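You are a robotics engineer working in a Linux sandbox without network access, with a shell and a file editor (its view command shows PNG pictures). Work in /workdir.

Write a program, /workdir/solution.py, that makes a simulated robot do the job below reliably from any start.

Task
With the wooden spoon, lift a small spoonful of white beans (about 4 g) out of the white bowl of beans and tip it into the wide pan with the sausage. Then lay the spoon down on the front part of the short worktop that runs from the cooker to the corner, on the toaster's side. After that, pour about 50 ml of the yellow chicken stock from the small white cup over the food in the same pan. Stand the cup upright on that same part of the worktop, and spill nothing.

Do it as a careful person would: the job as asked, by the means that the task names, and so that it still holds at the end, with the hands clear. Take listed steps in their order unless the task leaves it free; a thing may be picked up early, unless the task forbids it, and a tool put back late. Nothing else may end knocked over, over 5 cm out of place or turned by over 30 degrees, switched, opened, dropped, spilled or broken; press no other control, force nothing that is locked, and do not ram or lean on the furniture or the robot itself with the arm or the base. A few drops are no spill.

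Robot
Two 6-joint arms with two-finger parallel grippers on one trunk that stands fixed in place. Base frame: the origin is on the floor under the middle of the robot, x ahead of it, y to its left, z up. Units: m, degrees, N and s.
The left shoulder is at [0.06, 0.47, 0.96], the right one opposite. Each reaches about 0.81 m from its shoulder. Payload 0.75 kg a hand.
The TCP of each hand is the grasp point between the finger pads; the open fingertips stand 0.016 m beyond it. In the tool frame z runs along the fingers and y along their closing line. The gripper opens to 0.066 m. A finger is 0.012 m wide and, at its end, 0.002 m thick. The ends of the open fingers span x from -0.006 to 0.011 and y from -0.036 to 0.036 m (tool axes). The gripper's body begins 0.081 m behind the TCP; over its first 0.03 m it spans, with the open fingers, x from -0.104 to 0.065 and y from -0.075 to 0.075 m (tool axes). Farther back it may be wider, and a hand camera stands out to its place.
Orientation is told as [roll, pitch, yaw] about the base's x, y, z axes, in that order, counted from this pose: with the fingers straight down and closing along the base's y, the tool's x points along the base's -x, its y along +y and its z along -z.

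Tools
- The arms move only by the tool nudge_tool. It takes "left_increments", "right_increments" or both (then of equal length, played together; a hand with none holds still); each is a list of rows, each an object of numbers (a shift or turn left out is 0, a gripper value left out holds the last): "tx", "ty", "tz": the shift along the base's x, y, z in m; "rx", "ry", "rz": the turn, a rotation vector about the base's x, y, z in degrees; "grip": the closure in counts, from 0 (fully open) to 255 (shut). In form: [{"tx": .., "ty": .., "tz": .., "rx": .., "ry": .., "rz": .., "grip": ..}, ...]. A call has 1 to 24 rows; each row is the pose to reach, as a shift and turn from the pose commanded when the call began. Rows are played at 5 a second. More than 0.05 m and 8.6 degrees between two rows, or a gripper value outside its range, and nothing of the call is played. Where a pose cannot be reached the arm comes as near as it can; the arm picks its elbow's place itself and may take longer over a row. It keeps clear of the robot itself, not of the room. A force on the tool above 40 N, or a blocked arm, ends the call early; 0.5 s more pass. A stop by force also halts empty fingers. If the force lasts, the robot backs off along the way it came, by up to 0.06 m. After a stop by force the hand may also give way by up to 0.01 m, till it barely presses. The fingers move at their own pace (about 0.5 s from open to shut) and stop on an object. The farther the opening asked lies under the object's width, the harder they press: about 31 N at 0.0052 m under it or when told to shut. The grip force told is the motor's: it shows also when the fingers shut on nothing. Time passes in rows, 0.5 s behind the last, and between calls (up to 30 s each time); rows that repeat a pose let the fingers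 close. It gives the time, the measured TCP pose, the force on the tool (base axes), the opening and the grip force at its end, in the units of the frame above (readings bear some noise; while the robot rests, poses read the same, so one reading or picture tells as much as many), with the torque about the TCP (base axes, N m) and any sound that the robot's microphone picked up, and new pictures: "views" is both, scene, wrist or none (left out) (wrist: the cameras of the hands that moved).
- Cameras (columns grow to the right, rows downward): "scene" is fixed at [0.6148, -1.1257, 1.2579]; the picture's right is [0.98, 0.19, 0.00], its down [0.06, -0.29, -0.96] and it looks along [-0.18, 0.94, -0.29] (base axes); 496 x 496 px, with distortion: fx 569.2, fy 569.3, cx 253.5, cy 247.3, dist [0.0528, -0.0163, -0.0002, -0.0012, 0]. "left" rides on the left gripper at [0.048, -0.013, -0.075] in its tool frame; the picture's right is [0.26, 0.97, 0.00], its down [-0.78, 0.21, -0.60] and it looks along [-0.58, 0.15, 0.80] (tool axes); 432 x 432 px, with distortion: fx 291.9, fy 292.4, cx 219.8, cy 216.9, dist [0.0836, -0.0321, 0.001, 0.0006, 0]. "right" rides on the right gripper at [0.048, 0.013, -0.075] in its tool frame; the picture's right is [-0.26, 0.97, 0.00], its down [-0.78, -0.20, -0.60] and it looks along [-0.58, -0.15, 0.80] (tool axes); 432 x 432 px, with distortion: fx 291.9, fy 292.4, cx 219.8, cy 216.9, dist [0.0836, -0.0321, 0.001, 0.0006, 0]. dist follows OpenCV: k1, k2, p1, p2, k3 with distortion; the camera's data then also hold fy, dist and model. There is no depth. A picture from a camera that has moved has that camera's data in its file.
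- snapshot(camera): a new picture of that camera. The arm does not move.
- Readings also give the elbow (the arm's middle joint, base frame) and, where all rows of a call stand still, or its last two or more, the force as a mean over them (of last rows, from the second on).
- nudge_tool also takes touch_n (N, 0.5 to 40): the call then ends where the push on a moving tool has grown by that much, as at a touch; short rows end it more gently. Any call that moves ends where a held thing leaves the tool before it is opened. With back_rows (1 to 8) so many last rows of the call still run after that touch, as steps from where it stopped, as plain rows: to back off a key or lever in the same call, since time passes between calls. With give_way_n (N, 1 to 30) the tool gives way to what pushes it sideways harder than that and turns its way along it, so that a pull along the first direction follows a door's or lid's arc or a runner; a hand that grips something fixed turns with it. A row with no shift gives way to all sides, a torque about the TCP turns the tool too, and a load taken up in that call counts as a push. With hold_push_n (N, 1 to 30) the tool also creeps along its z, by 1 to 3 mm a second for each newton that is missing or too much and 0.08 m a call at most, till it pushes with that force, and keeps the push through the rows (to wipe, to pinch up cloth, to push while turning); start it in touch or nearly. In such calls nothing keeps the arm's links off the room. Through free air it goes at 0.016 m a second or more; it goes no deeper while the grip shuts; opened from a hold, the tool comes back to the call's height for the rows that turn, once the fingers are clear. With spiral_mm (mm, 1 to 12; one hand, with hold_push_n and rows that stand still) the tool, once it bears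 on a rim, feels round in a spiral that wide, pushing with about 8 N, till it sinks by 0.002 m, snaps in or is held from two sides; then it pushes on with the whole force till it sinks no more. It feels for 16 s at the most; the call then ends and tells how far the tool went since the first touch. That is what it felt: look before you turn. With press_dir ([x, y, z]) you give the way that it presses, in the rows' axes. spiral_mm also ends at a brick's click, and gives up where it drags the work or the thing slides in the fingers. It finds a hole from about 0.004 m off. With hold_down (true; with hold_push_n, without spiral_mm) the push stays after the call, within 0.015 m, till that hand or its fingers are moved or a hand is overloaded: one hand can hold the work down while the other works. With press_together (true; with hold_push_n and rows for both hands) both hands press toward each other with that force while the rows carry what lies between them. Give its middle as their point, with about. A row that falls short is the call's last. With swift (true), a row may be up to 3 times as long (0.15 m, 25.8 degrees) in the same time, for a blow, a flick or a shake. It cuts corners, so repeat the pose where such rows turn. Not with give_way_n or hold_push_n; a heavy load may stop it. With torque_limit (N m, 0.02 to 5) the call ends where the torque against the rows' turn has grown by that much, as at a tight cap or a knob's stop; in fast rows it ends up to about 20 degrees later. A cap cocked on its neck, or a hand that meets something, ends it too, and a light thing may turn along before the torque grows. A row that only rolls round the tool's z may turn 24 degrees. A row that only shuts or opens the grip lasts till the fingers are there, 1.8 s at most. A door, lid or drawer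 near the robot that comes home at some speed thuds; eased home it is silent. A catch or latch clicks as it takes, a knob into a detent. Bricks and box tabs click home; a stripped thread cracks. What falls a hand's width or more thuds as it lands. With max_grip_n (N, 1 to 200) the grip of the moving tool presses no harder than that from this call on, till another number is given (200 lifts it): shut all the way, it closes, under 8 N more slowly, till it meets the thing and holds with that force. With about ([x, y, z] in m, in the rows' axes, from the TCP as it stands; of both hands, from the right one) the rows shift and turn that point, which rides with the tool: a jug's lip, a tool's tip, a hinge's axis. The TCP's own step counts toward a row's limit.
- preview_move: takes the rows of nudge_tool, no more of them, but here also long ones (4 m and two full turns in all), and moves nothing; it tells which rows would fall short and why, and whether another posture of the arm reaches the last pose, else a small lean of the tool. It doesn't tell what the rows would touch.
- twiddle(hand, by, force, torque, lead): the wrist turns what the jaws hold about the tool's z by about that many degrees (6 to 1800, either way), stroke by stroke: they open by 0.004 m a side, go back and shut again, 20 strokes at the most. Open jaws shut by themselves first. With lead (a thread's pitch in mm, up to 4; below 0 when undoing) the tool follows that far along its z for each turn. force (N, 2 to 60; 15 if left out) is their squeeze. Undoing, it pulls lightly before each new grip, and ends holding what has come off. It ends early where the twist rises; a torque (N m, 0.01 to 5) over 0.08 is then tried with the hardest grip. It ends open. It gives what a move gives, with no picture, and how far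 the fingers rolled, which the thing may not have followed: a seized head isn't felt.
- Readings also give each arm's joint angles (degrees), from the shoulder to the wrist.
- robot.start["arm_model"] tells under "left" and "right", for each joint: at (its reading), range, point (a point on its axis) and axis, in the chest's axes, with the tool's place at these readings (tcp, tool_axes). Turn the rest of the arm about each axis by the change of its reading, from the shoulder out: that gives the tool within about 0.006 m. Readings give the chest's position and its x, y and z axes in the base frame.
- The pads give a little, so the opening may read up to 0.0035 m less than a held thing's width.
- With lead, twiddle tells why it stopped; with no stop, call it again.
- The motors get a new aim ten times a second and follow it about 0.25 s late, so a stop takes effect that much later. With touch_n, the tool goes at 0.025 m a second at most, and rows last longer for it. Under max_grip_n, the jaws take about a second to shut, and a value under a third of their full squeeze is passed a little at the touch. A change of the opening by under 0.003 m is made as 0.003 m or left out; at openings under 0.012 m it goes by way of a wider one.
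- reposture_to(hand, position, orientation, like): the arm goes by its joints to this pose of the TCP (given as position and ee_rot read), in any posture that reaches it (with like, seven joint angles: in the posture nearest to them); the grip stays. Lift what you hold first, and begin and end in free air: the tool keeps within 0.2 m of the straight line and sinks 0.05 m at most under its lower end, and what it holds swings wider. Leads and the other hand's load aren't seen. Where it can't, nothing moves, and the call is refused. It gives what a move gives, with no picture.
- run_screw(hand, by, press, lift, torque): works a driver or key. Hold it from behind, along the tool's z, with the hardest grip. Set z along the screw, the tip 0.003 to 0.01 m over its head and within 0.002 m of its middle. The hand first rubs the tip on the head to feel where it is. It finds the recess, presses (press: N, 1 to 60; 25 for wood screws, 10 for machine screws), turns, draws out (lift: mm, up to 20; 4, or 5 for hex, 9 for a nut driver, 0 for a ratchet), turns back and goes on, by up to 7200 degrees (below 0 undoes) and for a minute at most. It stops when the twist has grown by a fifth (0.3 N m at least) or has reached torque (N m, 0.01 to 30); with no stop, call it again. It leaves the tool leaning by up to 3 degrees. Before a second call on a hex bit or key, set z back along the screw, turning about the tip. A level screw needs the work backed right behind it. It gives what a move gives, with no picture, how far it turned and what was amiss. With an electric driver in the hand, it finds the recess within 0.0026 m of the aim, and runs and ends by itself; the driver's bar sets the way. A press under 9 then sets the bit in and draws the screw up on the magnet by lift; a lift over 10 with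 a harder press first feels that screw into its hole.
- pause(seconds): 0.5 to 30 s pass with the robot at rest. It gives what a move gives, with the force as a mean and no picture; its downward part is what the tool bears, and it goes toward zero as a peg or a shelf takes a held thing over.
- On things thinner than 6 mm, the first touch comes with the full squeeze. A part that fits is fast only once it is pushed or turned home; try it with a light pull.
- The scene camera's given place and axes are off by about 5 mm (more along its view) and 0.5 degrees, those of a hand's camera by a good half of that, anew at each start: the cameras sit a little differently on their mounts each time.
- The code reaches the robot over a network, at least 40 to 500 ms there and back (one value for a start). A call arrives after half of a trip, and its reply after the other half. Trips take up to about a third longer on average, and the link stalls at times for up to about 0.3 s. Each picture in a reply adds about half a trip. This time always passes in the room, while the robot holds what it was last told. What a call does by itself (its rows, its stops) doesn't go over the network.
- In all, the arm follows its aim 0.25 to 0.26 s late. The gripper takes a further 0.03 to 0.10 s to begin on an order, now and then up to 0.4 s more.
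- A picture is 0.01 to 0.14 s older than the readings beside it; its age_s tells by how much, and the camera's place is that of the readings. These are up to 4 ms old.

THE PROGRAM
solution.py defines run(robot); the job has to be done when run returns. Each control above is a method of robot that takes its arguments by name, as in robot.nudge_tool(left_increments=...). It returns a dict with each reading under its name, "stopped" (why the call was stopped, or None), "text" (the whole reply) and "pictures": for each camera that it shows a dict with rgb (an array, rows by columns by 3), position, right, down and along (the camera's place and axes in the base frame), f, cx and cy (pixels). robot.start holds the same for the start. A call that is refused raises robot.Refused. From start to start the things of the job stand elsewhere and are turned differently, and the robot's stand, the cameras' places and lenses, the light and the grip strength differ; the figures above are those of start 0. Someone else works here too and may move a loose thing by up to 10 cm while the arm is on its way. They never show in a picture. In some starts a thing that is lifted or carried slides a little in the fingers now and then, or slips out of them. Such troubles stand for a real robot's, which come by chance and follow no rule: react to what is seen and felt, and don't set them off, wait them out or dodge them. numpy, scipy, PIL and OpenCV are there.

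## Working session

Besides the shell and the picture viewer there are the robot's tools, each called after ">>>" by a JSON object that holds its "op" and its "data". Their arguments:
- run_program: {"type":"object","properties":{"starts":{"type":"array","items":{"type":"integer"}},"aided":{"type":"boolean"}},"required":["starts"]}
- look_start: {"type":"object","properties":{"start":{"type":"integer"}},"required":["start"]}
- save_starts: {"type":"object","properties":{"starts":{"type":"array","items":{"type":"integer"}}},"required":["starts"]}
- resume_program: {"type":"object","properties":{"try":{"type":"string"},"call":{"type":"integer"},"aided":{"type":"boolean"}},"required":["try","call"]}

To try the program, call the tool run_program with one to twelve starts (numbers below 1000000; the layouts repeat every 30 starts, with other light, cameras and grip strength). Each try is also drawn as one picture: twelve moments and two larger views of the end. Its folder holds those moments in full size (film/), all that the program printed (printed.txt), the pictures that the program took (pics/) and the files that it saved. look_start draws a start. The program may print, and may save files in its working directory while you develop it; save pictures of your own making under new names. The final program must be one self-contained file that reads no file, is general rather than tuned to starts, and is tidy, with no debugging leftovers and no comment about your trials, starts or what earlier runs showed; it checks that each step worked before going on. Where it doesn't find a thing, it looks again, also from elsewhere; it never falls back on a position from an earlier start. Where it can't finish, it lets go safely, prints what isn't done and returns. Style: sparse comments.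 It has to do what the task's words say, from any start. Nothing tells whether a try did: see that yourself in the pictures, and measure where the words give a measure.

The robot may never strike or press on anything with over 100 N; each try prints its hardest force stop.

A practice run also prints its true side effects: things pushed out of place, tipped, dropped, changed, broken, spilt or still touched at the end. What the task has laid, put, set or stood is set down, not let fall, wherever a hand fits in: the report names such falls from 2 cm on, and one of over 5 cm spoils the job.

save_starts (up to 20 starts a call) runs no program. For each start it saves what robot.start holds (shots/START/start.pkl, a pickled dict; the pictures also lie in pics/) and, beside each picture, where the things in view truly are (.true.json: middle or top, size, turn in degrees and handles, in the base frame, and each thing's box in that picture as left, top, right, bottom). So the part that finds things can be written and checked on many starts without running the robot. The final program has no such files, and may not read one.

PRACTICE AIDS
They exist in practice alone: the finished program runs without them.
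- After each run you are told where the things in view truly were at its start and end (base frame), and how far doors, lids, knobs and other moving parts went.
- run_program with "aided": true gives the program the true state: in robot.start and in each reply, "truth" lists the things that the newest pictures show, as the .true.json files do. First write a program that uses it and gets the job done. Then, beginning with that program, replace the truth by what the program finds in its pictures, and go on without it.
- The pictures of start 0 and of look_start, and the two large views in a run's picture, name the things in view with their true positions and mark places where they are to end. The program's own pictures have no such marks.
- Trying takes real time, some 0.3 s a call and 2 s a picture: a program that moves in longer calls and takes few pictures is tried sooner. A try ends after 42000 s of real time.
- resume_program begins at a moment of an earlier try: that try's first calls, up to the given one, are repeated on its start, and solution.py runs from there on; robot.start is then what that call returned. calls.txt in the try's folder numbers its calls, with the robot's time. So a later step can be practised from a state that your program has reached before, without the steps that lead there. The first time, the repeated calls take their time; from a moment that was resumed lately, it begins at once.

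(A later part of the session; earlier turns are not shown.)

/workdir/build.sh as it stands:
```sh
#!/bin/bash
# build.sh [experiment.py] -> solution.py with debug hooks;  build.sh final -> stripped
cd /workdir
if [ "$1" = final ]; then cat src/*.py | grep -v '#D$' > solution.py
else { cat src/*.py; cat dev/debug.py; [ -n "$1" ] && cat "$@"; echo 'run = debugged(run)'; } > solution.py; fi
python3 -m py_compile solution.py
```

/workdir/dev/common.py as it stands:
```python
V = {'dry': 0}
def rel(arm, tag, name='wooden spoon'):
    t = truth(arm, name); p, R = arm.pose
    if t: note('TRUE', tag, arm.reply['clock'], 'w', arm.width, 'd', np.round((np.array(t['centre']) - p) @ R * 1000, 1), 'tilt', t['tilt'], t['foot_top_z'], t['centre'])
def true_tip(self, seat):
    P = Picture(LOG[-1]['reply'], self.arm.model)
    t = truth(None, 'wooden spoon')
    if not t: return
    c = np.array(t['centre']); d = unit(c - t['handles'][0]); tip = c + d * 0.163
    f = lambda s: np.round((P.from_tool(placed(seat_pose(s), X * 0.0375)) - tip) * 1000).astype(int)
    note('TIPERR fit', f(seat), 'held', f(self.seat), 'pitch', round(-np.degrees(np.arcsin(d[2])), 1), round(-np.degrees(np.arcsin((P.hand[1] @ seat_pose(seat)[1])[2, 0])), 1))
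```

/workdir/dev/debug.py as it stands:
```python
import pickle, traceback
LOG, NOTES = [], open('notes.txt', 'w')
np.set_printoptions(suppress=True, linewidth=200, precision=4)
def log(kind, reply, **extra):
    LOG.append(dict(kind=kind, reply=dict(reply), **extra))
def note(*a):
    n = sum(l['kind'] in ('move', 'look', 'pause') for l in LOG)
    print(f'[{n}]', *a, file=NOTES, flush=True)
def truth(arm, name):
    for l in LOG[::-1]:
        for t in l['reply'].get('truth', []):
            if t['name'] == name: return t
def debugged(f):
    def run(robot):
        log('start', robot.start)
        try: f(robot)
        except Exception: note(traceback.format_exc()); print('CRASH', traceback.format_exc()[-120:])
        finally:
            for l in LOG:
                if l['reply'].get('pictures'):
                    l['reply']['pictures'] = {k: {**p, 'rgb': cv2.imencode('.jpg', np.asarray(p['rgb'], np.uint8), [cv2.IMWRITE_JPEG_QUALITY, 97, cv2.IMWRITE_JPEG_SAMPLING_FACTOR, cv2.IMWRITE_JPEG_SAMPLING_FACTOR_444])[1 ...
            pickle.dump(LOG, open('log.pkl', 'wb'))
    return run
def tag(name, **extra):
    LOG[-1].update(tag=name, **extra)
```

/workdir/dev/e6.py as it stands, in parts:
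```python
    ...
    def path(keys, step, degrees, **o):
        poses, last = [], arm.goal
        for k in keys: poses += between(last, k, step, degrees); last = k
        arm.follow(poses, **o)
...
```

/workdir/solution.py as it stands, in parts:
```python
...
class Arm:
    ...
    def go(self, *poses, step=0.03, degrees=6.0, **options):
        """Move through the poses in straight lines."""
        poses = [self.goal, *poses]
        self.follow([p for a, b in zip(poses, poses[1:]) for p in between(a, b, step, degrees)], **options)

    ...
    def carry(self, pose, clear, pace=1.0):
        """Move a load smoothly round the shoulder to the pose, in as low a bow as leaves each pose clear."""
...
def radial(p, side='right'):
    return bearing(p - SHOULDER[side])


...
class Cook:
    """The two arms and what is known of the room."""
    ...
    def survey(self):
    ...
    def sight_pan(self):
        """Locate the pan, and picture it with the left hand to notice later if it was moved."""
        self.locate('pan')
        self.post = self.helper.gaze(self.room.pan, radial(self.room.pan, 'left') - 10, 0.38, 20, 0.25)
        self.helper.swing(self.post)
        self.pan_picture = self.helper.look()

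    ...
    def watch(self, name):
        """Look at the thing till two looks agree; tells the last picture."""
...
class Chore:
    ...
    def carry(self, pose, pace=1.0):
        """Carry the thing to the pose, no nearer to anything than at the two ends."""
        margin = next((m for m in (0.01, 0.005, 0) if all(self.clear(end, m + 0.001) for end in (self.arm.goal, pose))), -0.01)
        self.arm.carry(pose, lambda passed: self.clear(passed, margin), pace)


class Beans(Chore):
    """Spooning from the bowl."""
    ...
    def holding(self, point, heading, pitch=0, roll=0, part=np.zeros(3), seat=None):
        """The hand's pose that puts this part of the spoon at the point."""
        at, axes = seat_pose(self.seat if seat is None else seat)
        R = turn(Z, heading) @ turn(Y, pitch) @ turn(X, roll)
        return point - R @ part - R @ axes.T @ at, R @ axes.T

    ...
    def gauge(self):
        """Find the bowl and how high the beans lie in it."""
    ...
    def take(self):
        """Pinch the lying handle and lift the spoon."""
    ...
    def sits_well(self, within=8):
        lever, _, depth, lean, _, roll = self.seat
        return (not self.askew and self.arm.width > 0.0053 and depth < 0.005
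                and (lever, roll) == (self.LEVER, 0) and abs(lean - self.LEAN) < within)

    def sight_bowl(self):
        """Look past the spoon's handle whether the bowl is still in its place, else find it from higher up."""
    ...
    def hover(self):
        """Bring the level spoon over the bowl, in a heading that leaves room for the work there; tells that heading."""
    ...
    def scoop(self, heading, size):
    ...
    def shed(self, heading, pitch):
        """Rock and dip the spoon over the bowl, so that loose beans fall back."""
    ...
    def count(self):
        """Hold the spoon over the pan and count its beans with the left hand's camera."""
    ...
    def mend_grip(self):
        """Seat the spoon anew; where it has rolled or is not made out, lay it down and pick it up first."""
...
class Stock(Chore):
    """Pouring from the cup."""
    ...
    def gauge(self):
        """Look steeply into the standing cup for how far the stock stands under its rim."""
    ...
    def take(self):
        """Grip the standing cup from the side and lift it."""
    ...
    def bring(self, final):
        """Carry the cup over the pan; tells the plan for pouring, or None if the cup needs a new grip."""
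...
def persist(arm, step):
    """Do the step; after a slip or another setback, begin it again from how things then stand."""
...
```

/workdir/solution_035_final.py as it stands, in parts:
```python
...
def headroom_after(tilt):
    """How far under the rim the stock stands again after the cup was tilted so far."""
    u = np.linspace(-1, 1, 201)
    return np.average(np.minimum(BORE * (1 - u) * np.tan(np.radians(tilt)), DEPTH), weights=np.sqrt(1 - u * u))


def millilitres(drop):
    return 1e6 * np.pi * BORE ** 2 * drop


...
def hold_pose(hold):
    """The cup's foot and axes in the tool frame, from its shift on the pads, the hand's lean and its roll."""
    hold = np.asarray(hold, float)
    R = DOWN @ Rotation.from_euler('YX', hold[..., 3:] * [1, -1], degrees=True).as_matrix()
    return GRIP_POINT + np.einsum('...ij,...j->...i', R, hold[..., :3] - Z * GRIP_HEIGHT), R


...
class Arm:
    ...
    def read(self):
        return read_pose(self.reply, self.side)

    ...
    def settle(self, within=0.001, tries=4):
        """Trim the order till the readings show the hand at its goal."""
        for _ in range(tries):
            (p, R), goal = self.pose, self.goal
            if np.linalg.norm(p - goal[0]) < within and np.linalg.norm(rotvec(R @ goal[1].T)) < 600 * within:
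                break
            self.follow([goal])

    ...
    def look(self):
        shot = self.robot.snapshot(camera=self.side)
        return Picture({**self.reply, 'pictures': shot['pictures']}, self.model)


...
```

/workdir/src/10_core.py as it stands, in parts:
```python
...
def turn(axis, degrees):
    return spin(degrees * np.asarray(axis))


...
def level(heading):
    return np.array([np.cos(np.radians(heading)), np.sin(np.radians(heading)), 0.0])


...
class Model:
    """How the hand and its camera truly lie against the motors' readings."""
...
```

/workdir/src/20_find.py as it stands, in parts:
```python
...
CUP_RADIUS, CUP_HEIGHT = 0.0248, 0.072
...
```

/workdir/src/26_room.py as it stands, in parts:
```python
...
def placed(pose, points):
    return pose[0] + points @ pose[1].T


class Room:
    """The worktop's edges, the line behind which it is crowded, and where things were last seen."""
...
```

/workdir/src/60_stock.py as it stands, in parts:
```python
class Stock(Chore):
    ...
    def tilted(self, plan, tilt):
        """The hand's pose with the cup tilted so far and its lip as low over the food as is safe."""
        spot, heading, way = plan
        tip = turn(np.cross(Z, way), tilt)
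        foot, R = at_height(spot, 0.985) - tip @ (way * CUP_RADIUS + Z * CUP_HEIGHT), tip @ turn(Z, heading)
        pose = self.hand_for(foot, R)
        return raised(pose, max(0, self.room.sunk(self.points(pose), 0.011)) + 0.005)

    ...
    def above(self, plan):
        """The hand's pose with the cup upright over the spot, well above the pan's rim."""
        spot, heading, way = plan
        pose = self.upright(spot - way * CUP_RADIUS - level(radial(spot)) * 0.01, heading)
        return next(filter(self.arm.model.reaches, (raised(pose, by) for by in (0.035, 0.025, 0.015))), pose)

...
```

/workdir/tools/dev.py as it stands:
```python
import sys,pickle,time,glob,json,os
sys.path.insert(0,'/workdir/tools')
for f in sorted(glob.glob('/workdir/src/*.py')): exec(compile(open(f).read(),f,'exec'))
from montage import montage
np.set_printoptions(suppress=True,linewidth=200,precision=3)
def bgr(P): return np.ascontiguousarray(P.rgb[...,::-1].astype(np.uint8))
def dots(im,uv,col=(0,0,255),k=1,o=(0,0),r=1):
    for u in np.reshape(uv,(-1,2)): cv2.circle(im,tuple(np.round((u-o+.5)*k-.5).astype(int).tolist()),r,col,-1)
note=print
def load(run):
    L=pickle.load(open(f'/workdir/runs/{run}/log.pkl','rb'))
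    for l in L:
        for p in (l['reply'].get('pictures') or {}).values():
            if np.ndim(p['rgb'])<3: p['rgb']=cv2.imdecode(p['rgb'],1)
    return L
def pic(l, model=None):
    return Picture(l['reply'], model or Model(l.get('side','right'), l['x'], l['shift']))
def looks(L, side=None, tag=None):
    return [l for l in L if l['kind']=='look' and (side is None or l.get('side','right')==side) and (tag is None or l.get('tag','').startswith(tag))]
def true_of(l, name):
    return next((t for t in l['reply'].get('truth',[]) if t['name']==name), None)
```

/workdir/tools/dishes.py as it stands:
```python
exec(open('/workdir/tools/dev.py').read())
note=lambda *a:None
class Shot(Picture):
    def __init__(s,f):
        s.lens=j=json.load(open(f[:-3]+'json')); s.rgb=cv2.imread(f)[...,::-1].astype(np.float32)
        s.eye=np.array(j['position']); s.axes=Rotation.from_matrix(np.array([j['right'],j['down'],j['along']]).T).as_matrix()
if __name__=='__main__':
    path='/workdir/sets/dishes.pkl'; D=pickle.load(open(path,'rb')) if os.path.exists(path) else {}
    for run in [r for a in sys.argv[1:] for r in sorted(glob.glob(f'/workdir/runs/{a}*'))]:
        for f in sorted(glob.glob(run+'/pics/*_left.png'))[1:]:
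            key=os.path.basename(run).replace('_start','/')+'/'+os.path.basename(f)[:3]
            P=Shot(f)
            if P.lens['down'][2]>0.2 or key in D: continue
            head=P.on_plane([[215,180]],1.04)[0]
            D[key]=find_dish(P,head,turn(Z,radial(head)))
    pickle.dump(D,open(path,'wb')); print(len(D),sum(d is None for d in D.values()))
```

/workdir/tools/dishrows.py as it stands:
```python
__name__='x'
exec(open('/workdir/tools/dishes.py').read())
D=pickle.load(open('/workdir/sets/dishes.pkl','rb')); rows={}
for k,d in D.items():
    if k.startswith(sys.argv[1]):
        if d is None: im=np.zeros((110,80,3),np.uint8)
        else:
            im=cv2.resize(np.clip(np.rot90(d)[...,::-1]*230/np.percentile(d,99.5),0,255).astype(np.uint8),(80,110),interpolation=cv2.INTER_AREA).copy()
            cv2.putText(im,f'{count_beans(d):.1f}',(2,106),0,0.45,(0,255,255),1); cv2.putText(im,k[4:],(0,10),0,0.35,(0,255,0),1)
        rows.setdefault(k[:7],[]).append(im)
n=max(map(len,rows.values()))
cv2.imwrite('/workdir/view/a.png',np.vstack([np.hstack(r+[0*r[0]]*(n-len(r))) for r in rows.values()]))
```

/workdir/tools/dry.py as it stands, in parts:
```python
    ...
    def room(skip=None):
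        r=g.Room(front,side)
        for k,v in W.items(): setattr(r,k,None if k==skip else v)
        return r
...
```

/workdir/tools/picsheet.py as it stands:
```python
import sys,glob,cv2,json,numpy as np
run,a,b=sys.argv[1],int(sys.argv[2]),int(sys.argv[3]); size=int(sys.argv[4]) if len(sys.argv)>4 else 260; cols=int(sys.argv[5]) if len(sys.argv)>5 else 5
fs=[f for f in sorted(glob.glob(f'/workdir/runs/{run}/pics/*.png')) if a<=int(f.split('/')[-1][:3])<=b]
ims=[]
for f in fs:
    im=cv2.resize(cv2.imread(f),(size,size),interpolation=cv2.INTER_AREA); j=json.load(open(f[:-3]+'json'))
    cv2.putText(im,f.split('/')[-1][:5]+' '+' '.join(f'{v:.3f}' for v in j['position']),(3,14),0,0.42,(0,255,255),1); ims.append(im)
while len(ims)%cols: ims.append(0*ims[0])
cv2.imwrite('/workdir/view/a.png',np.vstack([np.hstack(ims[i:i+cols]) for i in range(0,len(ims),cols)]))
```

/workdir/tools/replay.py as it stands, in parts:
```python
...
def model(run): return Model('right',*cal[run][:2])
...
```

View /workdir/view/a.png

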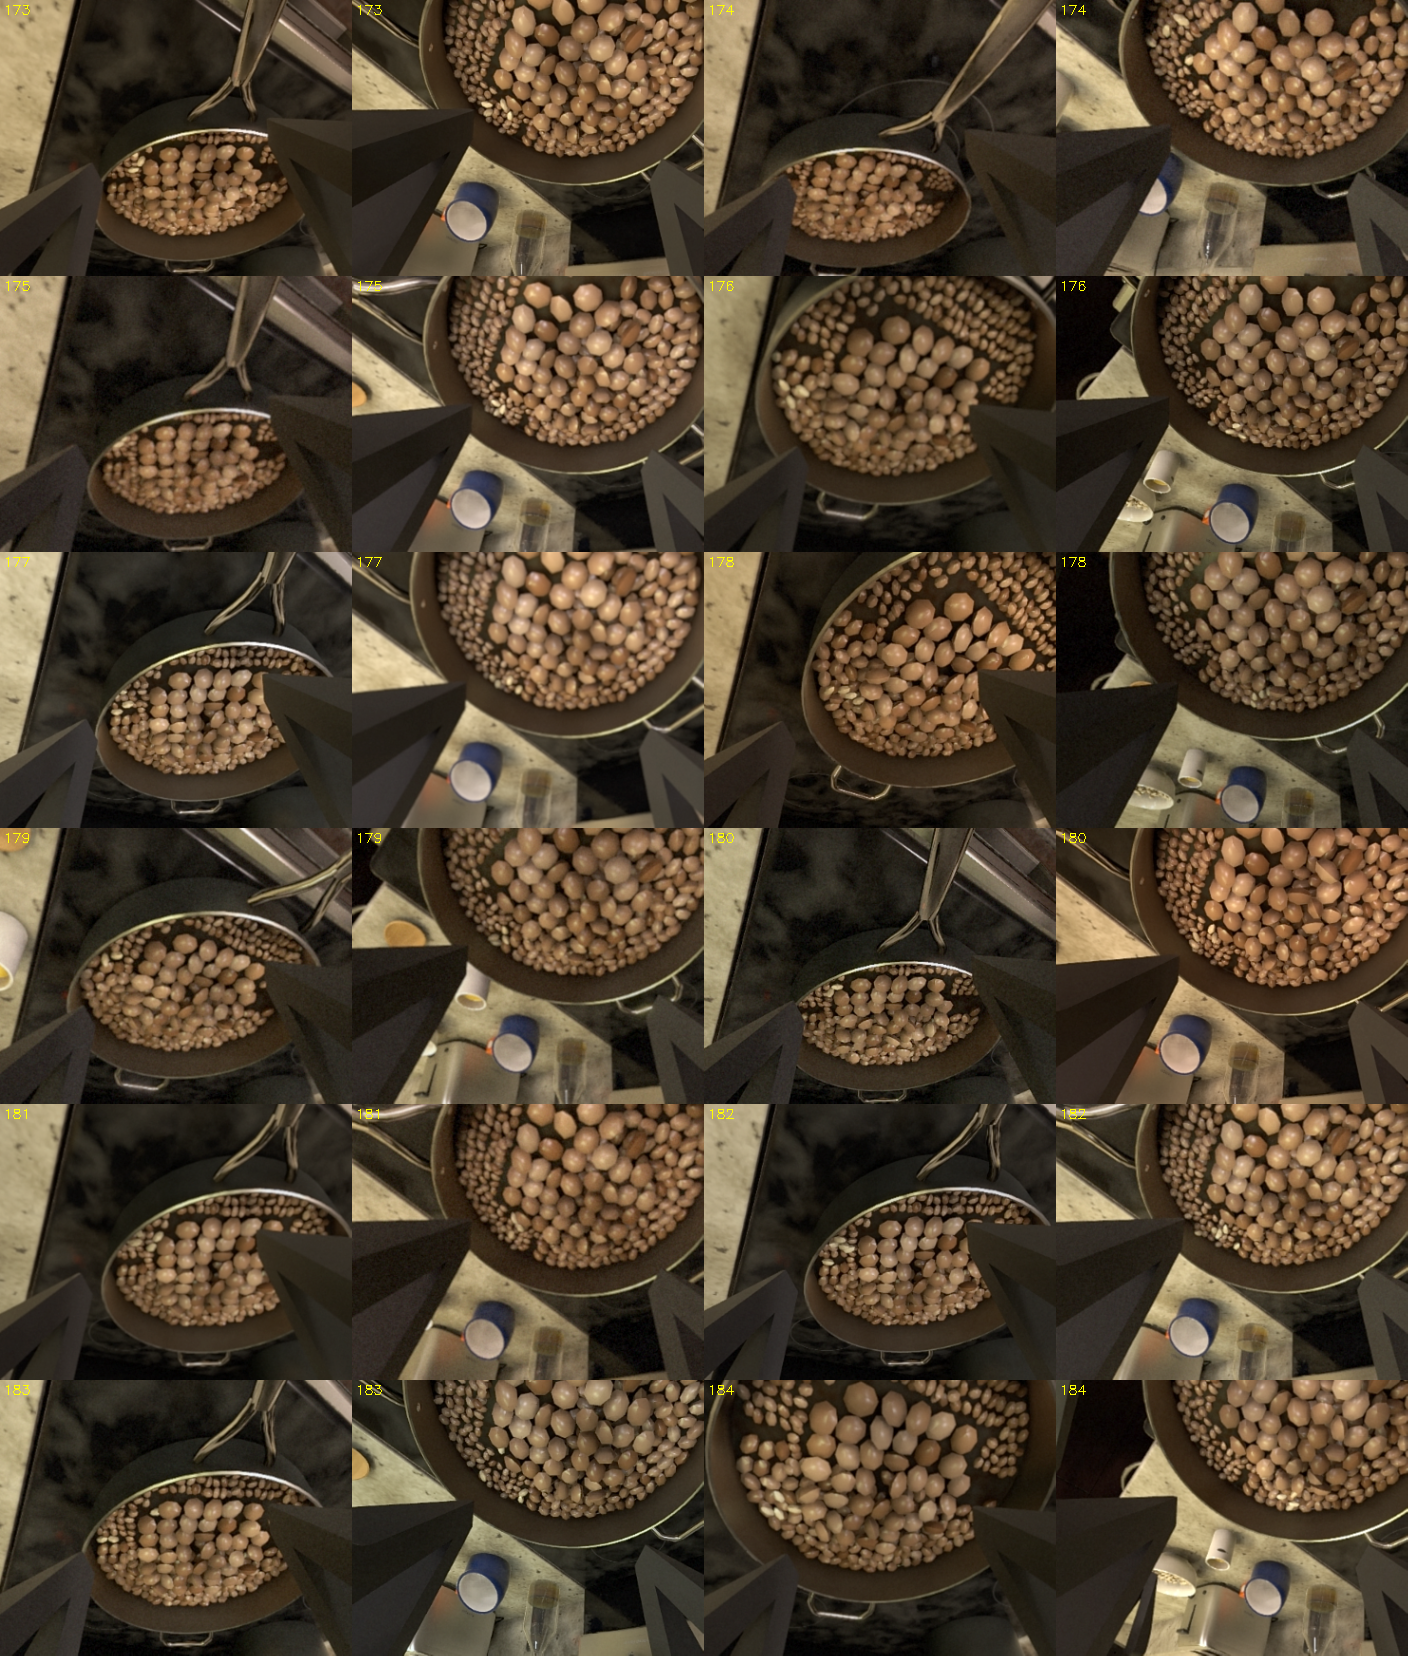

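```bash
cd /workdir && cp solution.py solution_038_final.py && cat src/24_cup.py | head -70 && cat > dev/spill0.py <<'EOF'
import base64
def run(robot):
    cook = Cook(robot); cook.survey(); arm = cook.arm
    beans, broth = Beans(cook), Stock(cook)
    def dump():
        if arm.holds is None: beans.gauge(); beans.take()
        size = 1.5
        while beans.served < 6:
            beans.sight_bowl()
            if not beans.sits_well(): beans.mend_grip()
            heading = beans.hover(); beans.scoop(heading, size); beans.shed(heading, 20); beans.count()
            if beans.load < 2: size += 1; continue
            spot = np.array([cook.room.front + 0.05, cook.room.side + 0.04, 1.02])
            beans.carry(beans.holding(spot, radial(spot)))
            arm.go(beans.holding(spot, radial(spot), 0, 70)); arm.go(beans.holding(spot, radial(spot)))
            beans.served += beans.load; beans.load = 0
    persist(arm, dump); persist(arm, beans.put_away)
    cook.sight_pan(); cook.watch('cup'); broth.gauge(); broth.take()
    plan = broth.bring(70)
    state = dict(model=(arm.model.x, arm.model.camera_shift), room=vars(cook.room), tint=cook.tint, plan=plan,
                 broth={k: getattr(broth, k) for k in ('hold', 'seen_hold', 'depth')},
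                 arms=[{k: getattr(a, k) for k in ('lead', 'trim', 'order', 'aimed', 'home')} for a in (arm, cook.helper)])
    pickle.dump(state, open('state.pkl', 'wb')); print(beans.served, 'dumped', state['broth'], plan, cook.room.pan)
EOF
./build.sh dev/common.py dev/spill0.py
```

```text
# ---------------------------------------------------------------- the cup

BORE, DEPTH = 0.0217, 0.067


def headroom(picture, foot):
    """How far the stock stands under the rim of the standing cup, or None.

    The stock shows as a lens, bounded by the near side of the rim and by its own far edge.
    """
    rim = foot + Z * (CUP_HEIGHT - 0.0005)
    away = (rim - picture.eye)[:2] / (picture.eye[2] - rim[2])

    def outline(v):
        x, y, depth = np.split(v, 3, -1)
        half = np.arccos(np.clip(np.linalg.norm(away) * depth / (2 * BORE), 0, 0.9))
        t = np.radians(bearing(away) + np.repeat([0, 180], 30)) + half * np.tile(np.linspace(-0.8, 0.8, 30), 2)
        z = rim[2] - depth * np.repeat([1, 0], 30)
        return [picture.project(np.stack([x + BORE * np.cos(t - d), y + BORE * np.sin(t - d), z], -1)) for d in (0, 0.01)]

    _, green, blue = cv2.split(cv2.morphologyEx(cv2.GaussianBlur(picture.rgb, (0, 0), 0.6), cv2.MORPH_OPEN, np.ones((3, 3))))
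    white = (blue + 8) / (green + 8)
    guesses = lattice([*rim[:2], 0.035], (0.0028, 0.0028, 0.03), (9, 9, 51))
    guesses = guesses[guesses[:, 2] * np.linalg.norm(away) < 1.8 * BORE]
    guess = guesses[np.clip(contrast(np.log(white), *outline(guesses), 2), -0.1, 0.8).sum(1).argmax()]
    v, good = fit_outline(white, outline, guess, np.array([0.002, 0.002, 0.005]), (2.5, 2.5), 0.025)
    note('headroom', guess[2], v, good.mean())  #D
    return v[2] if min(good[:30].mean(), good[30:].mean()) > 0.5 else None


def headroom_after(tilt):
    """How far under the rim the stock stands again after the cup was tilted so far."""
    u = np.linspace(-1, 1, 201)
    return np.average(np.minimum(BORE * (1 - u) * np.tan(np.radians(tilt)), DEPTH), weights=np.sqrt(1 - u * u))


def millilitres(drop):
    return 1e6 * np.pi * BORE ** 2 * drop


GRIP_HEIGHT, GRIP_POINT = 0.03, np.array([PAD, 0, -0.016])


def hold_pose(hold):
    """The cup's foot and axes in the tool frame, from its shift on the pads, the hand's lean and its roll."""
    hold = np.asarray(hold, float)
    R = DOWN @ Rotation.from_euler('YX', hold[..., 3:] * [1, -1], degrees=True).as_matrix()
    return GRIP_POINT + np.einsum('...ij,...j->...i', R, hold[..., :3] - Z * GRIP_HEIGHT), R


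def cup_outline(picture, holds):
    """For each hold: pixels on the cup's sides, rim and foot, and pixels just ahead of them."""
    foot, R = hold_pose(holds)
    eye = np.einsum('ni,nij->nj', picture.to_tool(picture.eye) - foot, R)
    s = np.linspace(-0.9, 0.9, 20) + np.array([[0], [0.01]])
    side, one = np.interp(s, (-1, 1), (0.008, 0.071)), np.ones_like(s)
    height = np.hstack([side, 0.0715 * one, 0.079 - side, 0.0005 + 0.004 * s ** 4])[:, None]
    angle = (np.arctan2(eye[:, 1:2], eye[:, :1])
             + np.hstack([one, -s, -one, s])[:, None] * np.arccos(CUP_RADIUS / np.hypot(eye[:, :1], eye[:, 1:2])))
    radius = np.interp(height, (0.0005, 0.003, 0.008, 0.07), (0.021, 0.0232, 0.024, CUP_RADIUS))
    points = np.stack([radius * np.cos(angle), radius * np.sin(angle), height + 0 * angle], -1)
    return picture.project(picture.from_tool(np.einsum('nij,anpj->anpi', R, points) + foot[:, None]))


def fit_hold(picture, guess, spans, heights=None):
    """How the cup sits in the fingers, and the share of its outline that was seen.

    It is sought within the spans of the guess, or of the guess shifted to each of the heights. Only sharp edges
```

>>> {"op": "run_program", "data": {"starts": [183], "aided": true}}

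```text
start 183: the program ran to its end; ended at 226 s after 152 calls; force stops 0; side effects: spilled 9 ml or g; small cup is still touched; something was spilt; picture: runs/039_start183/film.png
truly, at the start (base frame, m): wooden spoon middle [0.352, -0.352, 0.92], turned 93.0 degrees; bean bowl middle [0.478, -0.44, 0.95], turned -90.0 degrees; saute pan middle [0.405, 0.054, 0.967], turned -154.0 degrees; short worktop top [0.47, -0.39, 0.914], turned -90.0 degrees; small white cup middle [0.525, -0.265, 0.95], turned 1.0 degrees; phone middle [0.375, 0.695, 0.918], turned -72.0 degrees; toaster cancel button middle [0.595, -0.468, 0.952], slid to -0.0 (shut 0.0, open 0.002); saucepan middle [0.626, 0.52, 0.992], turned 142.0 degrees; toaster browning dial middle [0.583, -0.527, 0.952], turned to 100.0 degrees (shut 0.0, open 250.0); salt pig middle [0.651, -0.249, 0.973], turned -108.0 degrees
truly, at the end (base frame, m): wooden spoon middle [0.359, -0.324, 0.92], turned 92.0 degrees; bean bowl middle [0.478, -0.44, 0.95], turned -90.0 degrees; saute pan middle [0.405, 0.054, 0.967], turned -154.0 degrees; small white cup middle [0.462, 0.092, 1.048], turned 52.0 degrees; rear right ring knob middle [0.832, 0.088, 1.135], turned to 0.0 degrees (shut 0.0, open 165.0); oven dial middle [0.83, 0.184, 1.135], turned to 0.0 degrees (shut 0.0, open 260.0); front right ring knob middle [0.832, 0.014, 1.135], turned to 0.0 degrees (shut 0.0, open 165.0); salt pig middle [0.651, -0.249, 0.973], turned -108.0 degrees; saucepan middle [0.626, 0.52, 0.992], turned 142.0 degrees; oven light button middle [0.84, 0.335, 1.122], slid to -0.0 (shut 0.0, open 0.002)
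truly, parts that move: toaster cancel button slides from 0 (shut) to 2 (open) mm: -0 at the start, -0 to -0 on the way, -0 at the end; toaster browning dial turns from 0 (shut) to 250 (open) degrees: 100 at the start, 100 to 100 on the way, 100 at the end; toaster lever slides from 0 (shut) to 76 (open) mm: -0 at the start, -0 to -0 on the way, -0 at the end; gadget drawer slides from 0 (shut) to 380 (open) mm: 0 at the start, 0 to 0 on the way, 0 at the end; oven dial turns from 0 (shut) to 260 (open) degrees: 0 at the start, 0 to 0 on the way, 0 at the end; rear right ring knob turns from 0 (shut) to 165 (open) degrees: 0 at the start, 0 to 0 on the way, 0 at the end; front right ring knob turns from 0 (shut) to 165 (open) degrees: 0 at the start, 0 to 0 on the way, 0 at the end; oven light button slides from 0 (shut) to 2 (open) mm: -0 at the start, -0 to -0 on the way, -0 at the end
9 dumped {'hold': array([-0.0015, -0.001 ,  0.0014, 54.822 ,  0.    ]), 'seen_hold': array([-0.0015, -0.001 ,  0.0025, 55.2494, -0.7415]), 'depth': np.float64(0.015030414967352046)} (array([0.5005, 0.0679, 0.944 ]), np.float64(40.68481869759555), array([ 0.8259, -0.5637,  0.    ])) [0.5131 0.0833 0.944 ]
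```

```bash
cd /workdir && cat > dev/spill1.py <<'EOF'
def restore(robot):
    S = pickle.loads(base64.b64decode(STATE)); cook = Cook(robot)
    cook.arm.model = Model('right', *S['model']); cook.room = Room(0, 0); vars(cook.room).update(S['room']); cook.tint = S['tint']
    for a, s in zip((cook.arm, cook.helper), S['arms']): vars(a).update(s)
    b = Stock(cook); vars(b).update(S['broth']); cook.arm.holds = b
    return cook, b, S['plan']
def lip(b, plan, t):
    return placed(b.tilted(plan, t), hold_pose(b.hold)[0] + hold_pose(b.hold)[1] @ (turn(Z, -plan[1]) @ plan[2] * CUP_RADIUS + Z * CUP_HEIGHT))
def run(robot):
    cook, b, plan = restore(robot); arm = cook.arm; pan = cook.room.pan; out = radial(pan)
    if 'plan' in E:
        back, aside, heading, way = E['plan']
        plan = pan - level(out) * back + level(out + 90) * aside, out + heading, level(out + way)
        arm.go(b.above(plan), step=0.012, degrees=4)
    final = brentq(lambda tilt: headroom_after(tilt) - b.depth - 52.5 / millilitres(1), 1, 89.9)
    onset = brentq(lambda tilt: headroom_after(tilt) - b.depth, 1, 89.9) - 6
    arm.go(*(b.tilted(plan, tilt) for tilt in np.linspace(0, onset, 8)), step=0.012, degrees=5)
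    arm.settle(0.004, 1)
    arm.go(*(b.tilted(plan, tilt) for tilt in np.r_[np.arange(onset, final, E['rate']), final, final]), degrees=8.3)
    cook.helper.look()
    arm.go(*[b.tilted(plan, final)] * 2)
    cook.helper.look()
    top = b.above(plan)
    back = [(b.tilted(plan, final * (1 - s)), s) for s in np.linspace(0.1, 1, 10)]
    arm.go(*((p + (top[0] - back[-1][0][0]) * s, R) for (p, R), s in back), degrees=8)
    cook.helper.look(); arm.look()
    print(E, 'lip', [round(float(lip(b, plan, t)[2]), 3) for t in (35, 50, final)])
EOF
cat > tools/spill.sh <<'EOF'
#!/bin/bash
cd /workdir; python3 -c "
import base64;print('import base64\nSTATE =',base64.b64encode(open('runs/${2:-039_start183}/state.pkl','rb').read()))" > dev/state.py; echo "E = dict($1)" >> dev/state.py
./build.sh dev/common.py dev/state.py dev/spill1.py; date
EOF
chmod +x tools/spill.sh; tools/spill.sh "rate=4"
```

```text
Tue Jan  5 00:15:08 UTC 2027
```

>>> {"op": "resume_program", "data": {"try": "039_start183", "call": 152, "aided": true}}

```text
start 183: the program ran to its end; ended at 236 s after 8 calls; force stops 0; side effects: spilled 10 ml or g; small cup is still touched; something was spilt; picture: runs/040_start183/film.png
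truly, at the start (base frame, m): wooden spoon middle [0.352, -0.352, 0.92], turned 93.0 degrees; bean bowl middle [0.478, -0.44, 0.95], turned -90.0 degrees; saute pan middle [0.405, 0.054, 0.967], turned -154.0 degrees; short worktop top [0.47, -0.39, 0.914], turned -90.0 degrees; small white cup middle [0.525, -0.265, 0.95], turned 1.0 degrees; phone middle [0.375, 0.695, 0.918], turned -72.0 degrees; toaster cancel button middle [0.595, -0.468, 0.952], slid to -0.0 (shut 0.0, open 0.002); saucepan middle [0.626, 0.52, 0.992], turned 142.0 degrees; toaster browning dial middle [0.583, -0.527, 0.952], turned to 100.0 degrees (shut 0.0, open 250.0); salt pig middle [0.651, -0.249, 0.973], turned -108.0 degrees
truly, at the end (base frame, m): wooden spoon middle [0.359, -0.324, 0.92], turned 92.0 degrees; bean bowl middle [0.478, -0.44, 0.95], turned -90.0 degrees; saute pan middle [0.405, 0.054, 0.967], turned -154.0 degrees; small white cup middle [0.467, 0.091, 1.032], turned 51.0 degrees; rear right ring knob middle [0.832, 0.088, 1.135], turned to 0.0 degrees (shut 0.0, open 165.0); oven dial middle [0.83, 0.184, 1.135], turned to 0.0 degrees (shut 0.0, open 260.0); front right ring knob middle [0.832, 0.014, 1.135], turned to 0.0 degrees (shut 0.0, open 165.0); salt pig middle [0.651, -0.249, 0.973], turned -108.0 degrees; saucepan middle [0.626, 0.52, 0.992], turned 142.0 degrees; oven light button middle [0.84, 0.335, 1.122], slid to -0.0 (shut 0.0, open 0.002)
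truly, parts that move: toaster cancel button slides from 0 (shut) to 2 (open) mm: -0 at the start, -0 to -0 on the way, -0 at the end; toaster browning dial turns from 0 (shut) to 250 (open) degrees: 100 at the start, 100 to 100 on the way, 100 at the end; toaster lever slides from 0 (shut) to 76 (open) mm: -0 at the start, -0 to -0 on the way, -0 at the end; gadget drawer slides from 0 (shut) to 380 (open) mm: 0 at the start, 0 to 0 on the way, 0 at the end; oven dial turns from 0 (shut) to 260 (open) degrees: 0 at the start, 0 to 0 on the way, 0 at the end; oven light button slides from 0 (shut) to 2 (open) mm: -0 at the start, -0 to -0 on the way, -0 at the end; rear right ring knob turns from 0 (shut) to 165 (open) degrees: 0 at the start, 0 to 0 on the way, 0 at the end; front right ring knob turns from 0 (shut) to 165 (open) degrees: 0 at the start, 0 to 0 on the way, 0 at the end
{'rate': 4} lip [1.018, 1.007, 0.998]
```

```bash
cd /workdir && cp solution_038_final.py solution.py; OMP_NUM_THREADS=1 python3 tools/dishes.py 038 && python3 tools/dishrows.py 038 && cp view/a.png view/b.png && python3 tools/picsheet.py 038_start183 62 242 200 7
```

```text
376 1
```

View /workdir/view/b.png

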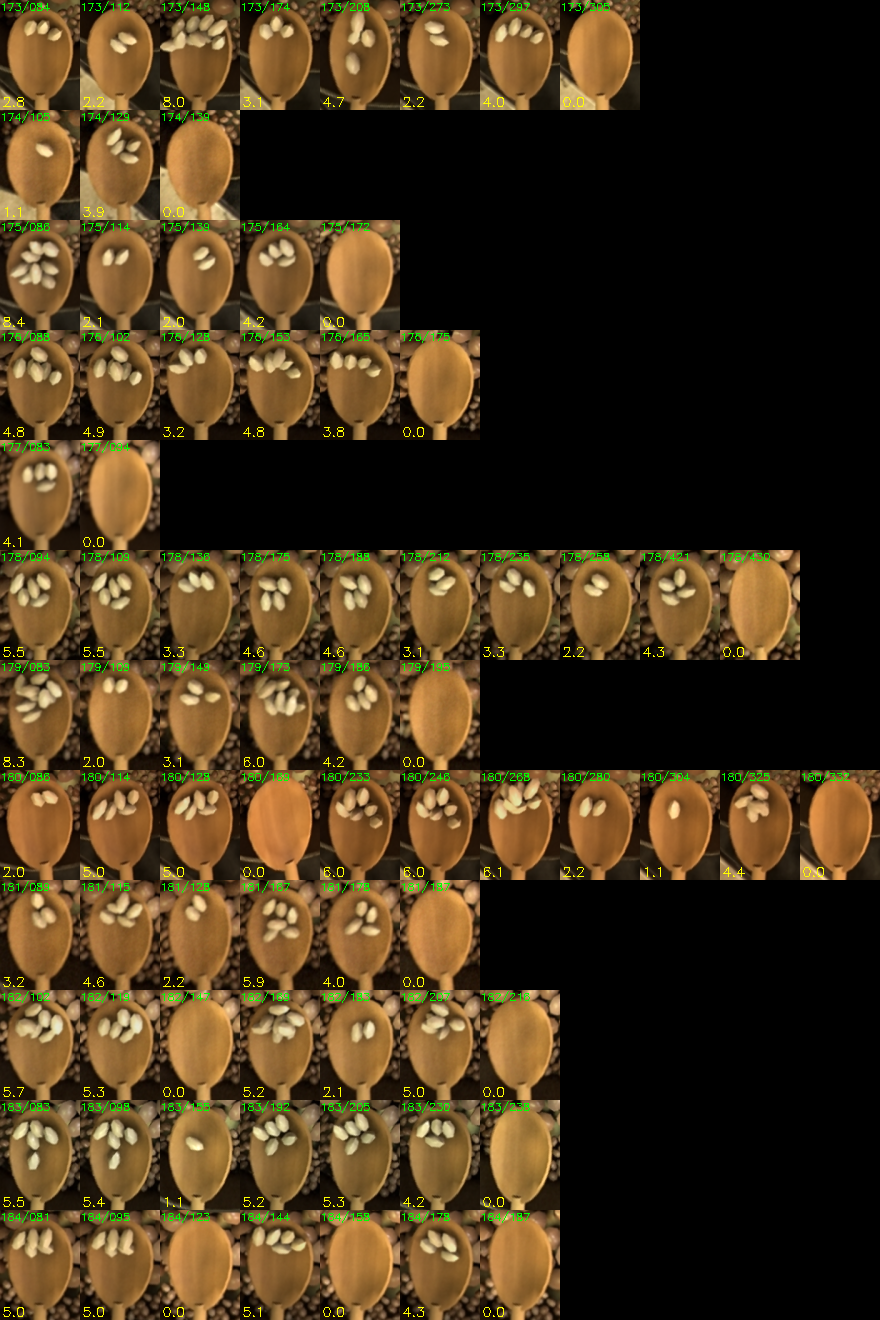

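View /workdir/view/a.png

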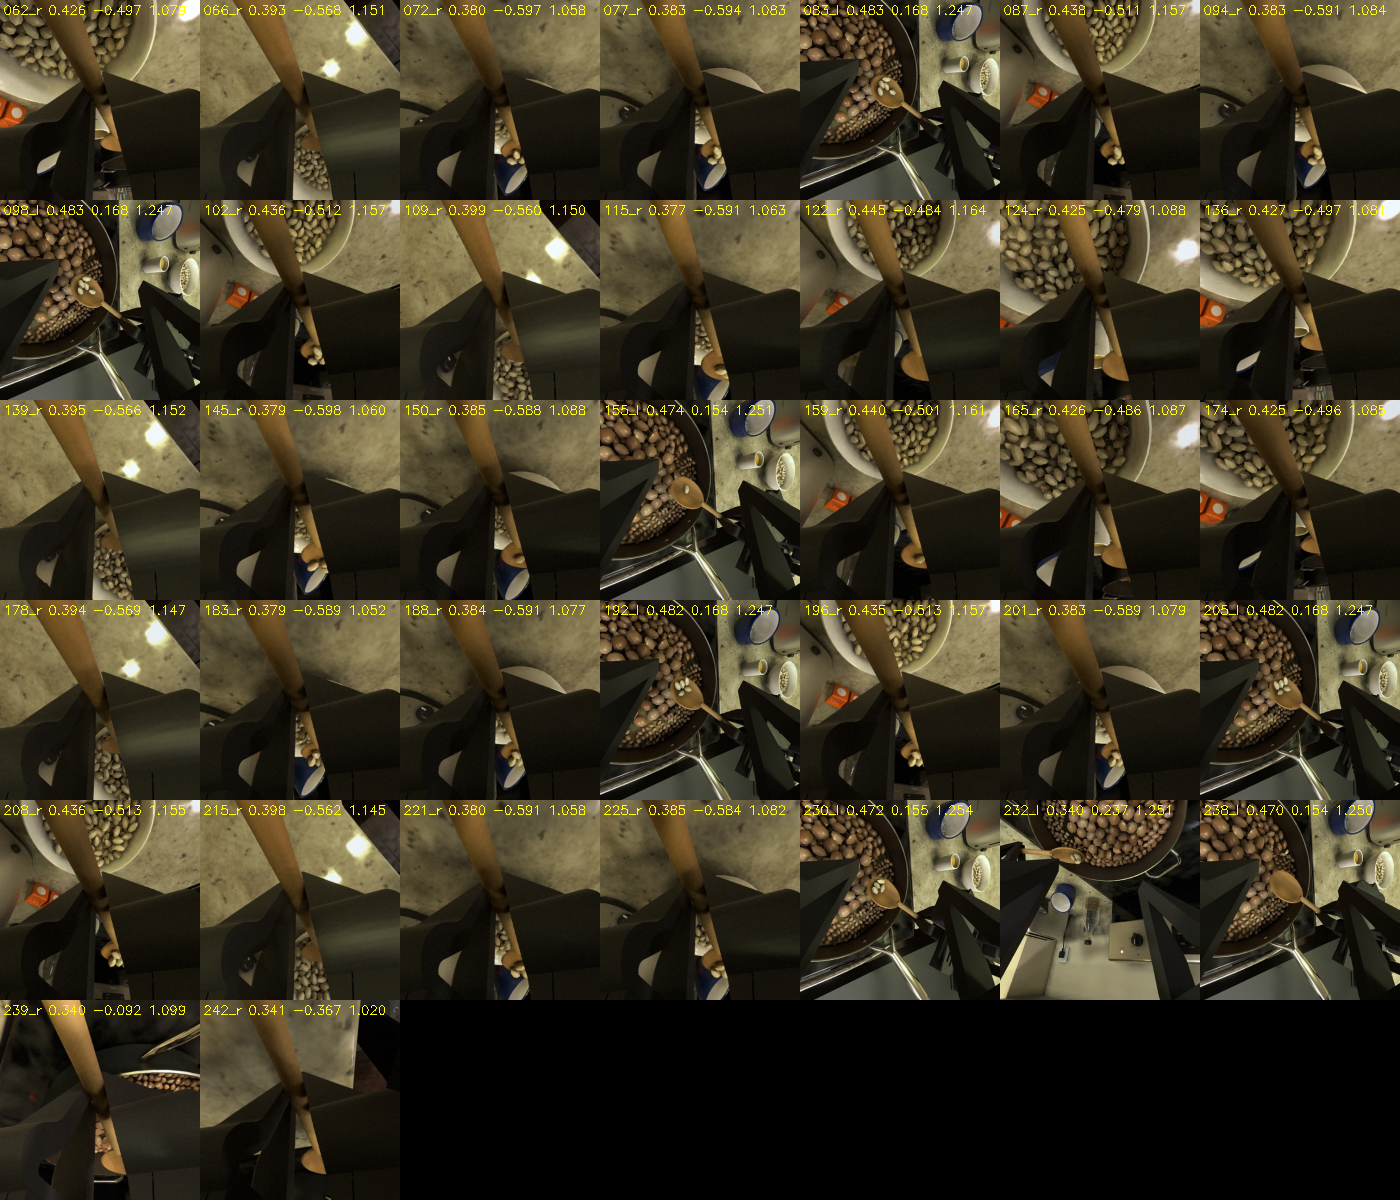

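```bash
cd /workdir && ls runs/040_start183/pics/*.png | tail -8; python3 - <<'EOF'
import cv2,numpy as np,glob
fs=sorted(glob.glob('/workdir/runs/040_start183/pics/*.png'))[-4:]
g=lambda im:(255*(im/255.)**0.7).astype(np.uint8)
ims=[cv2.resize(g(cv2.imread(f))[:260,20:410],(720,480),interpolation=cv2.INTER_CUBIC) for f in fs[:3]]
last=np.zeros_like(ims[0]); last[:360,:360]=cv2.resize(g(cv2.imread(fs[3])),(360,360)); last[:360,360:]=cv2.resize(g(cv2.imread('/workdir/runs/038_start183/pics/292_right.png')),(360,360)); ims.append(last)
cv2.imwrite('/workdir/view/a.png',np.vstack([np.hstack(ims[:2]),np.hstack(ims[2:])]))
EOF
```

```text
runs/040_start183/pics/183_right.png
runs/040_start183/pics/186_left.png
runs/040_start183/pics/188_left.png
runs/040_start183/pics/190_left.png
runs/040_start183/pics/191_right.png
```

View /workdir/view/a.png

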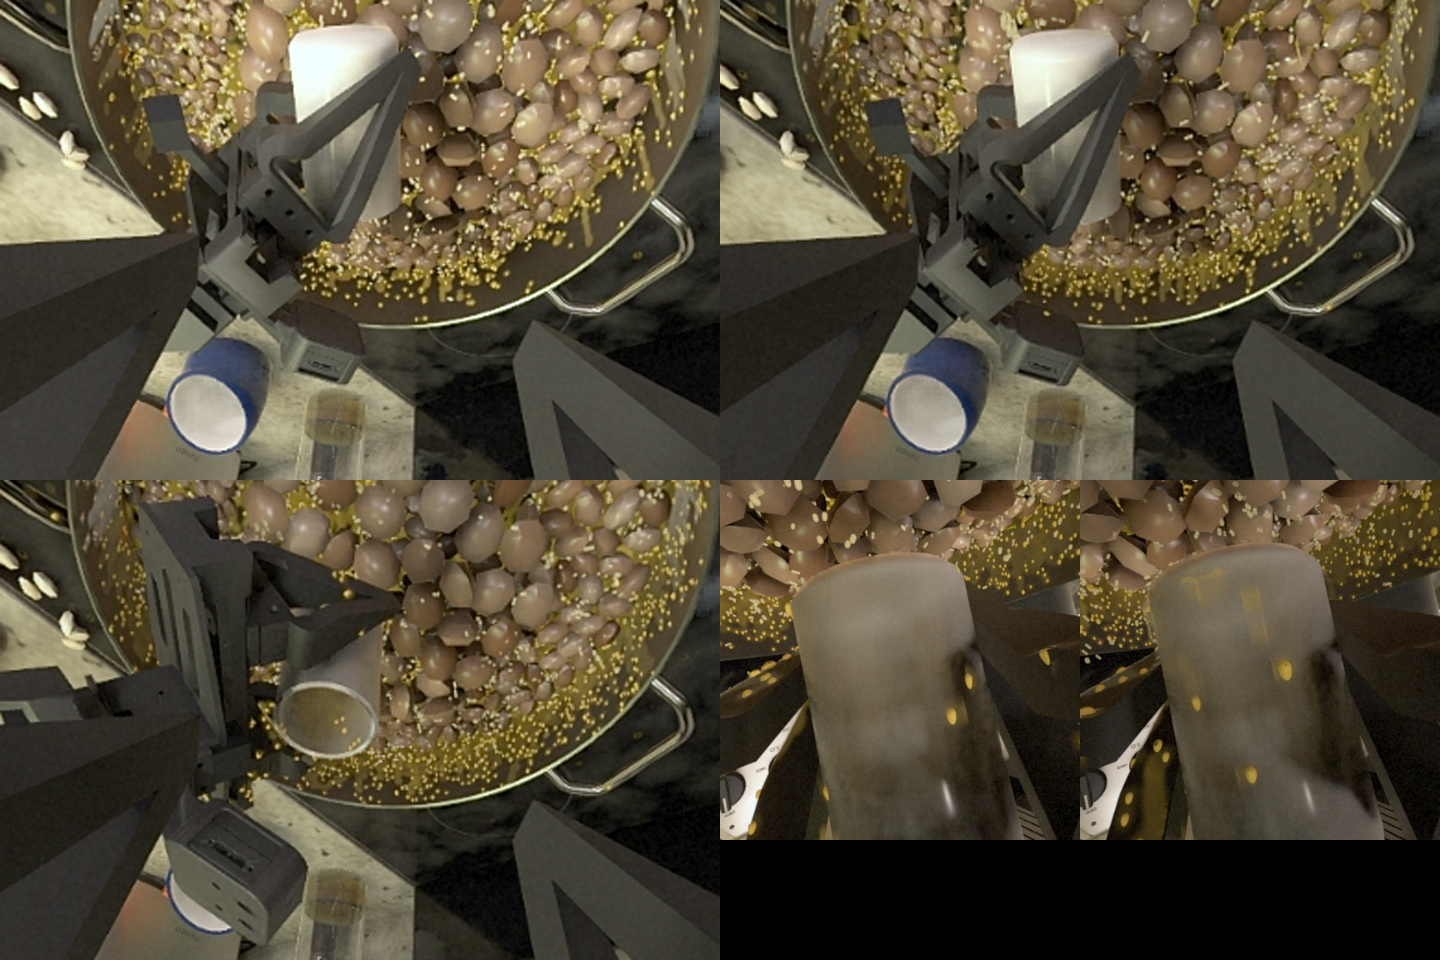

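```bash
cd /workdir && cat > tools/postpour.py <<'EOF'
import glob,json,os,sys,numpy as np
num=lambda f:int(os.path.basename(f).split('_')[0])
for r in [r for a in sys.argv[1:] for r in sorted(glob.glob(f'/workdir/runs/{a}*'))]:
    fs=[f for f in sorted(glob.glob(r+'/pics/*.png'),key=num) if num(f)]; C=[l.split() for l in open(r+'/calls.txt')]; C=[c for c in C if len(c)>3 and c[0].isdigit()]
    snaps=[i for i,c in enumerate(C) if c[3]=='snapshot']
    if len(snaps)!=len(fs): print(r[-12:],'?'); continue
    hit=[]
    for i,f in zip(snaps,fs):
        j=json.load(open(f[:-3]+'json'))
        if f.endswith('right.png') and j['position'][1]>-0.12 and j['position'][2]<1.13 and j['right'][2]>0.55: hit.append(i)
    if not hit: continue
    t=[float(c[1]) for c in C]; i=hit[0]
    print(os.path.basename(r).replace('_start','/'),f'{t[-1]-t[i]:.0f}s',*([f'{t[k]-t[k-1]:.1f}' for k in range(i+1,min(len(t),i+22)) if C[k][3]!='snapshot'] if r[-12:-9]=='038' else []),end='\n' if r[-12:-9]=='038' else '; ')
EOF
python3 tools/postpour.py 01 02 03
```

```text
s/010_start2 ?
s/010_start3 ?
s/010_start4 ?
s/010_start7 ?
s/011_start2 ?
s/011_start4 ?
s/012_start0 ?
s/013_start0 ?
s/013_start1 ?
s/013_start2 ?
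s/013_start4 ?
s/014_start0 ?
s/014_start2 ?
s/014_start4 ?
s/015_start2 ?
s/016_start0 ?
/016_start14 ?
s/016_start3 ?
s/016_start4 ?
s/016_start7 ?
s/017_start2 ?
s/018_start4 ?
s/019_start0 ?
/019_start22 ?
s/019_start4 ?
/020_start22 ?
/021_start22 ?
s/022_start4 ?
s/023_start0 ?
/023_start10 ?
s/023_start3 ?
s/023_start7 ?Traceback (most recent call last):
  File "/workdir/tools/postpour.py", line 4, in <module>
    fs=[f for f in sorted(glob.glob(r+'/pics/*.png'),key=num) if num(f)]; C=[l.split() for l in open(r+'/calls.txt')]; C=[c for c in C if len(c)>3 and c[0].isdigit()]
                                                                                                ~~~~^^^^^^^^^^^^^^^^
FileNotFoundError: [Errno 2] No such file or directory: '/workdir/runs/024_start19/calls.txt'
```

```bash
cd /workdir && sed -i "s/print(r\[-12:\],'?'); continue/continue/" tools/postpour.py && python3 tools/postpour.py 03
```

```text
030/120 29s; 030/121 28s; 030/122 29s; 030/135 29s; 030/136 26s; 030/145 29s; 030/148 25s; 031/123 30s; 031/125 31s; 031/127 33s; 031/128 25s; 031/129 24s; 031/130 33s; 031/131 32s; 031/132 154s; 031/133 34s; 031/143 33s; 032/132 24s; 032/134 30s; 032/137 32s; 032/138 34s; 032/139 27s; 032/140 34s; 032/142 27s; 032/144 29s; 032/147 28s; 035/149 37s; 035/150 31s; 035/151 29s; 035/152 27s; 035/153 30s; 035/155 39s; 035/157 35s; 035/158 26s; 035/159 36s; 035/160 32s; 037/161 31s; 037/162 29s; 037/163 34s; 037/164 29s; 037/165 33s; 037/166 27s; 037/167 33s; 037/168 30s; 037/169 30s; 037/170 28s; 038/173 31s 4.1 2.0 2.6 4.8 2.8 2.6 4.1 2.3 2.2 1.0 2.0
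038/174 36s 4.5 2.5 2.9 4.9 3.3 3.0 3.7 2.8 2.7 1.5 2.2
038/175 29s 2.0 2.8 5.1 3.1 2.9 3.3 2.5 3.1 1.1 2.3
038/177 33s 4.1 2.3 2.7 5.0 3.2 2.8 4.3 2.6 2.1 1.1 1.9
038/178 27s 2.1 2.7 5.2 2.8 2.6 3.2 2.4 3.2 0.9 1.8
038/179 35s 1.7 3.0 2.1 2.6 6.5 3.0 2.6 4.2 2.4 3.4 0.9 2.2
038/180 28s 2.2 2.7 4.7 3.2 2.8 3.3 2.5 2.5 1.1 2.1
038/181 38s 2.2 3.5 2.7 3.1 5.2 3.4 3.0 4.4 2.7 2.3 1.4 1.9
038/182 32s 4.2 2.0 2.8 4.9 2.9 2.5 3.4 2.6 2.5 1.2 1.9
038/183 33s 4.1 2.1 2.6 6.3 2.9 2.6 3.3 2.4 3.2 0.9 2.1
```

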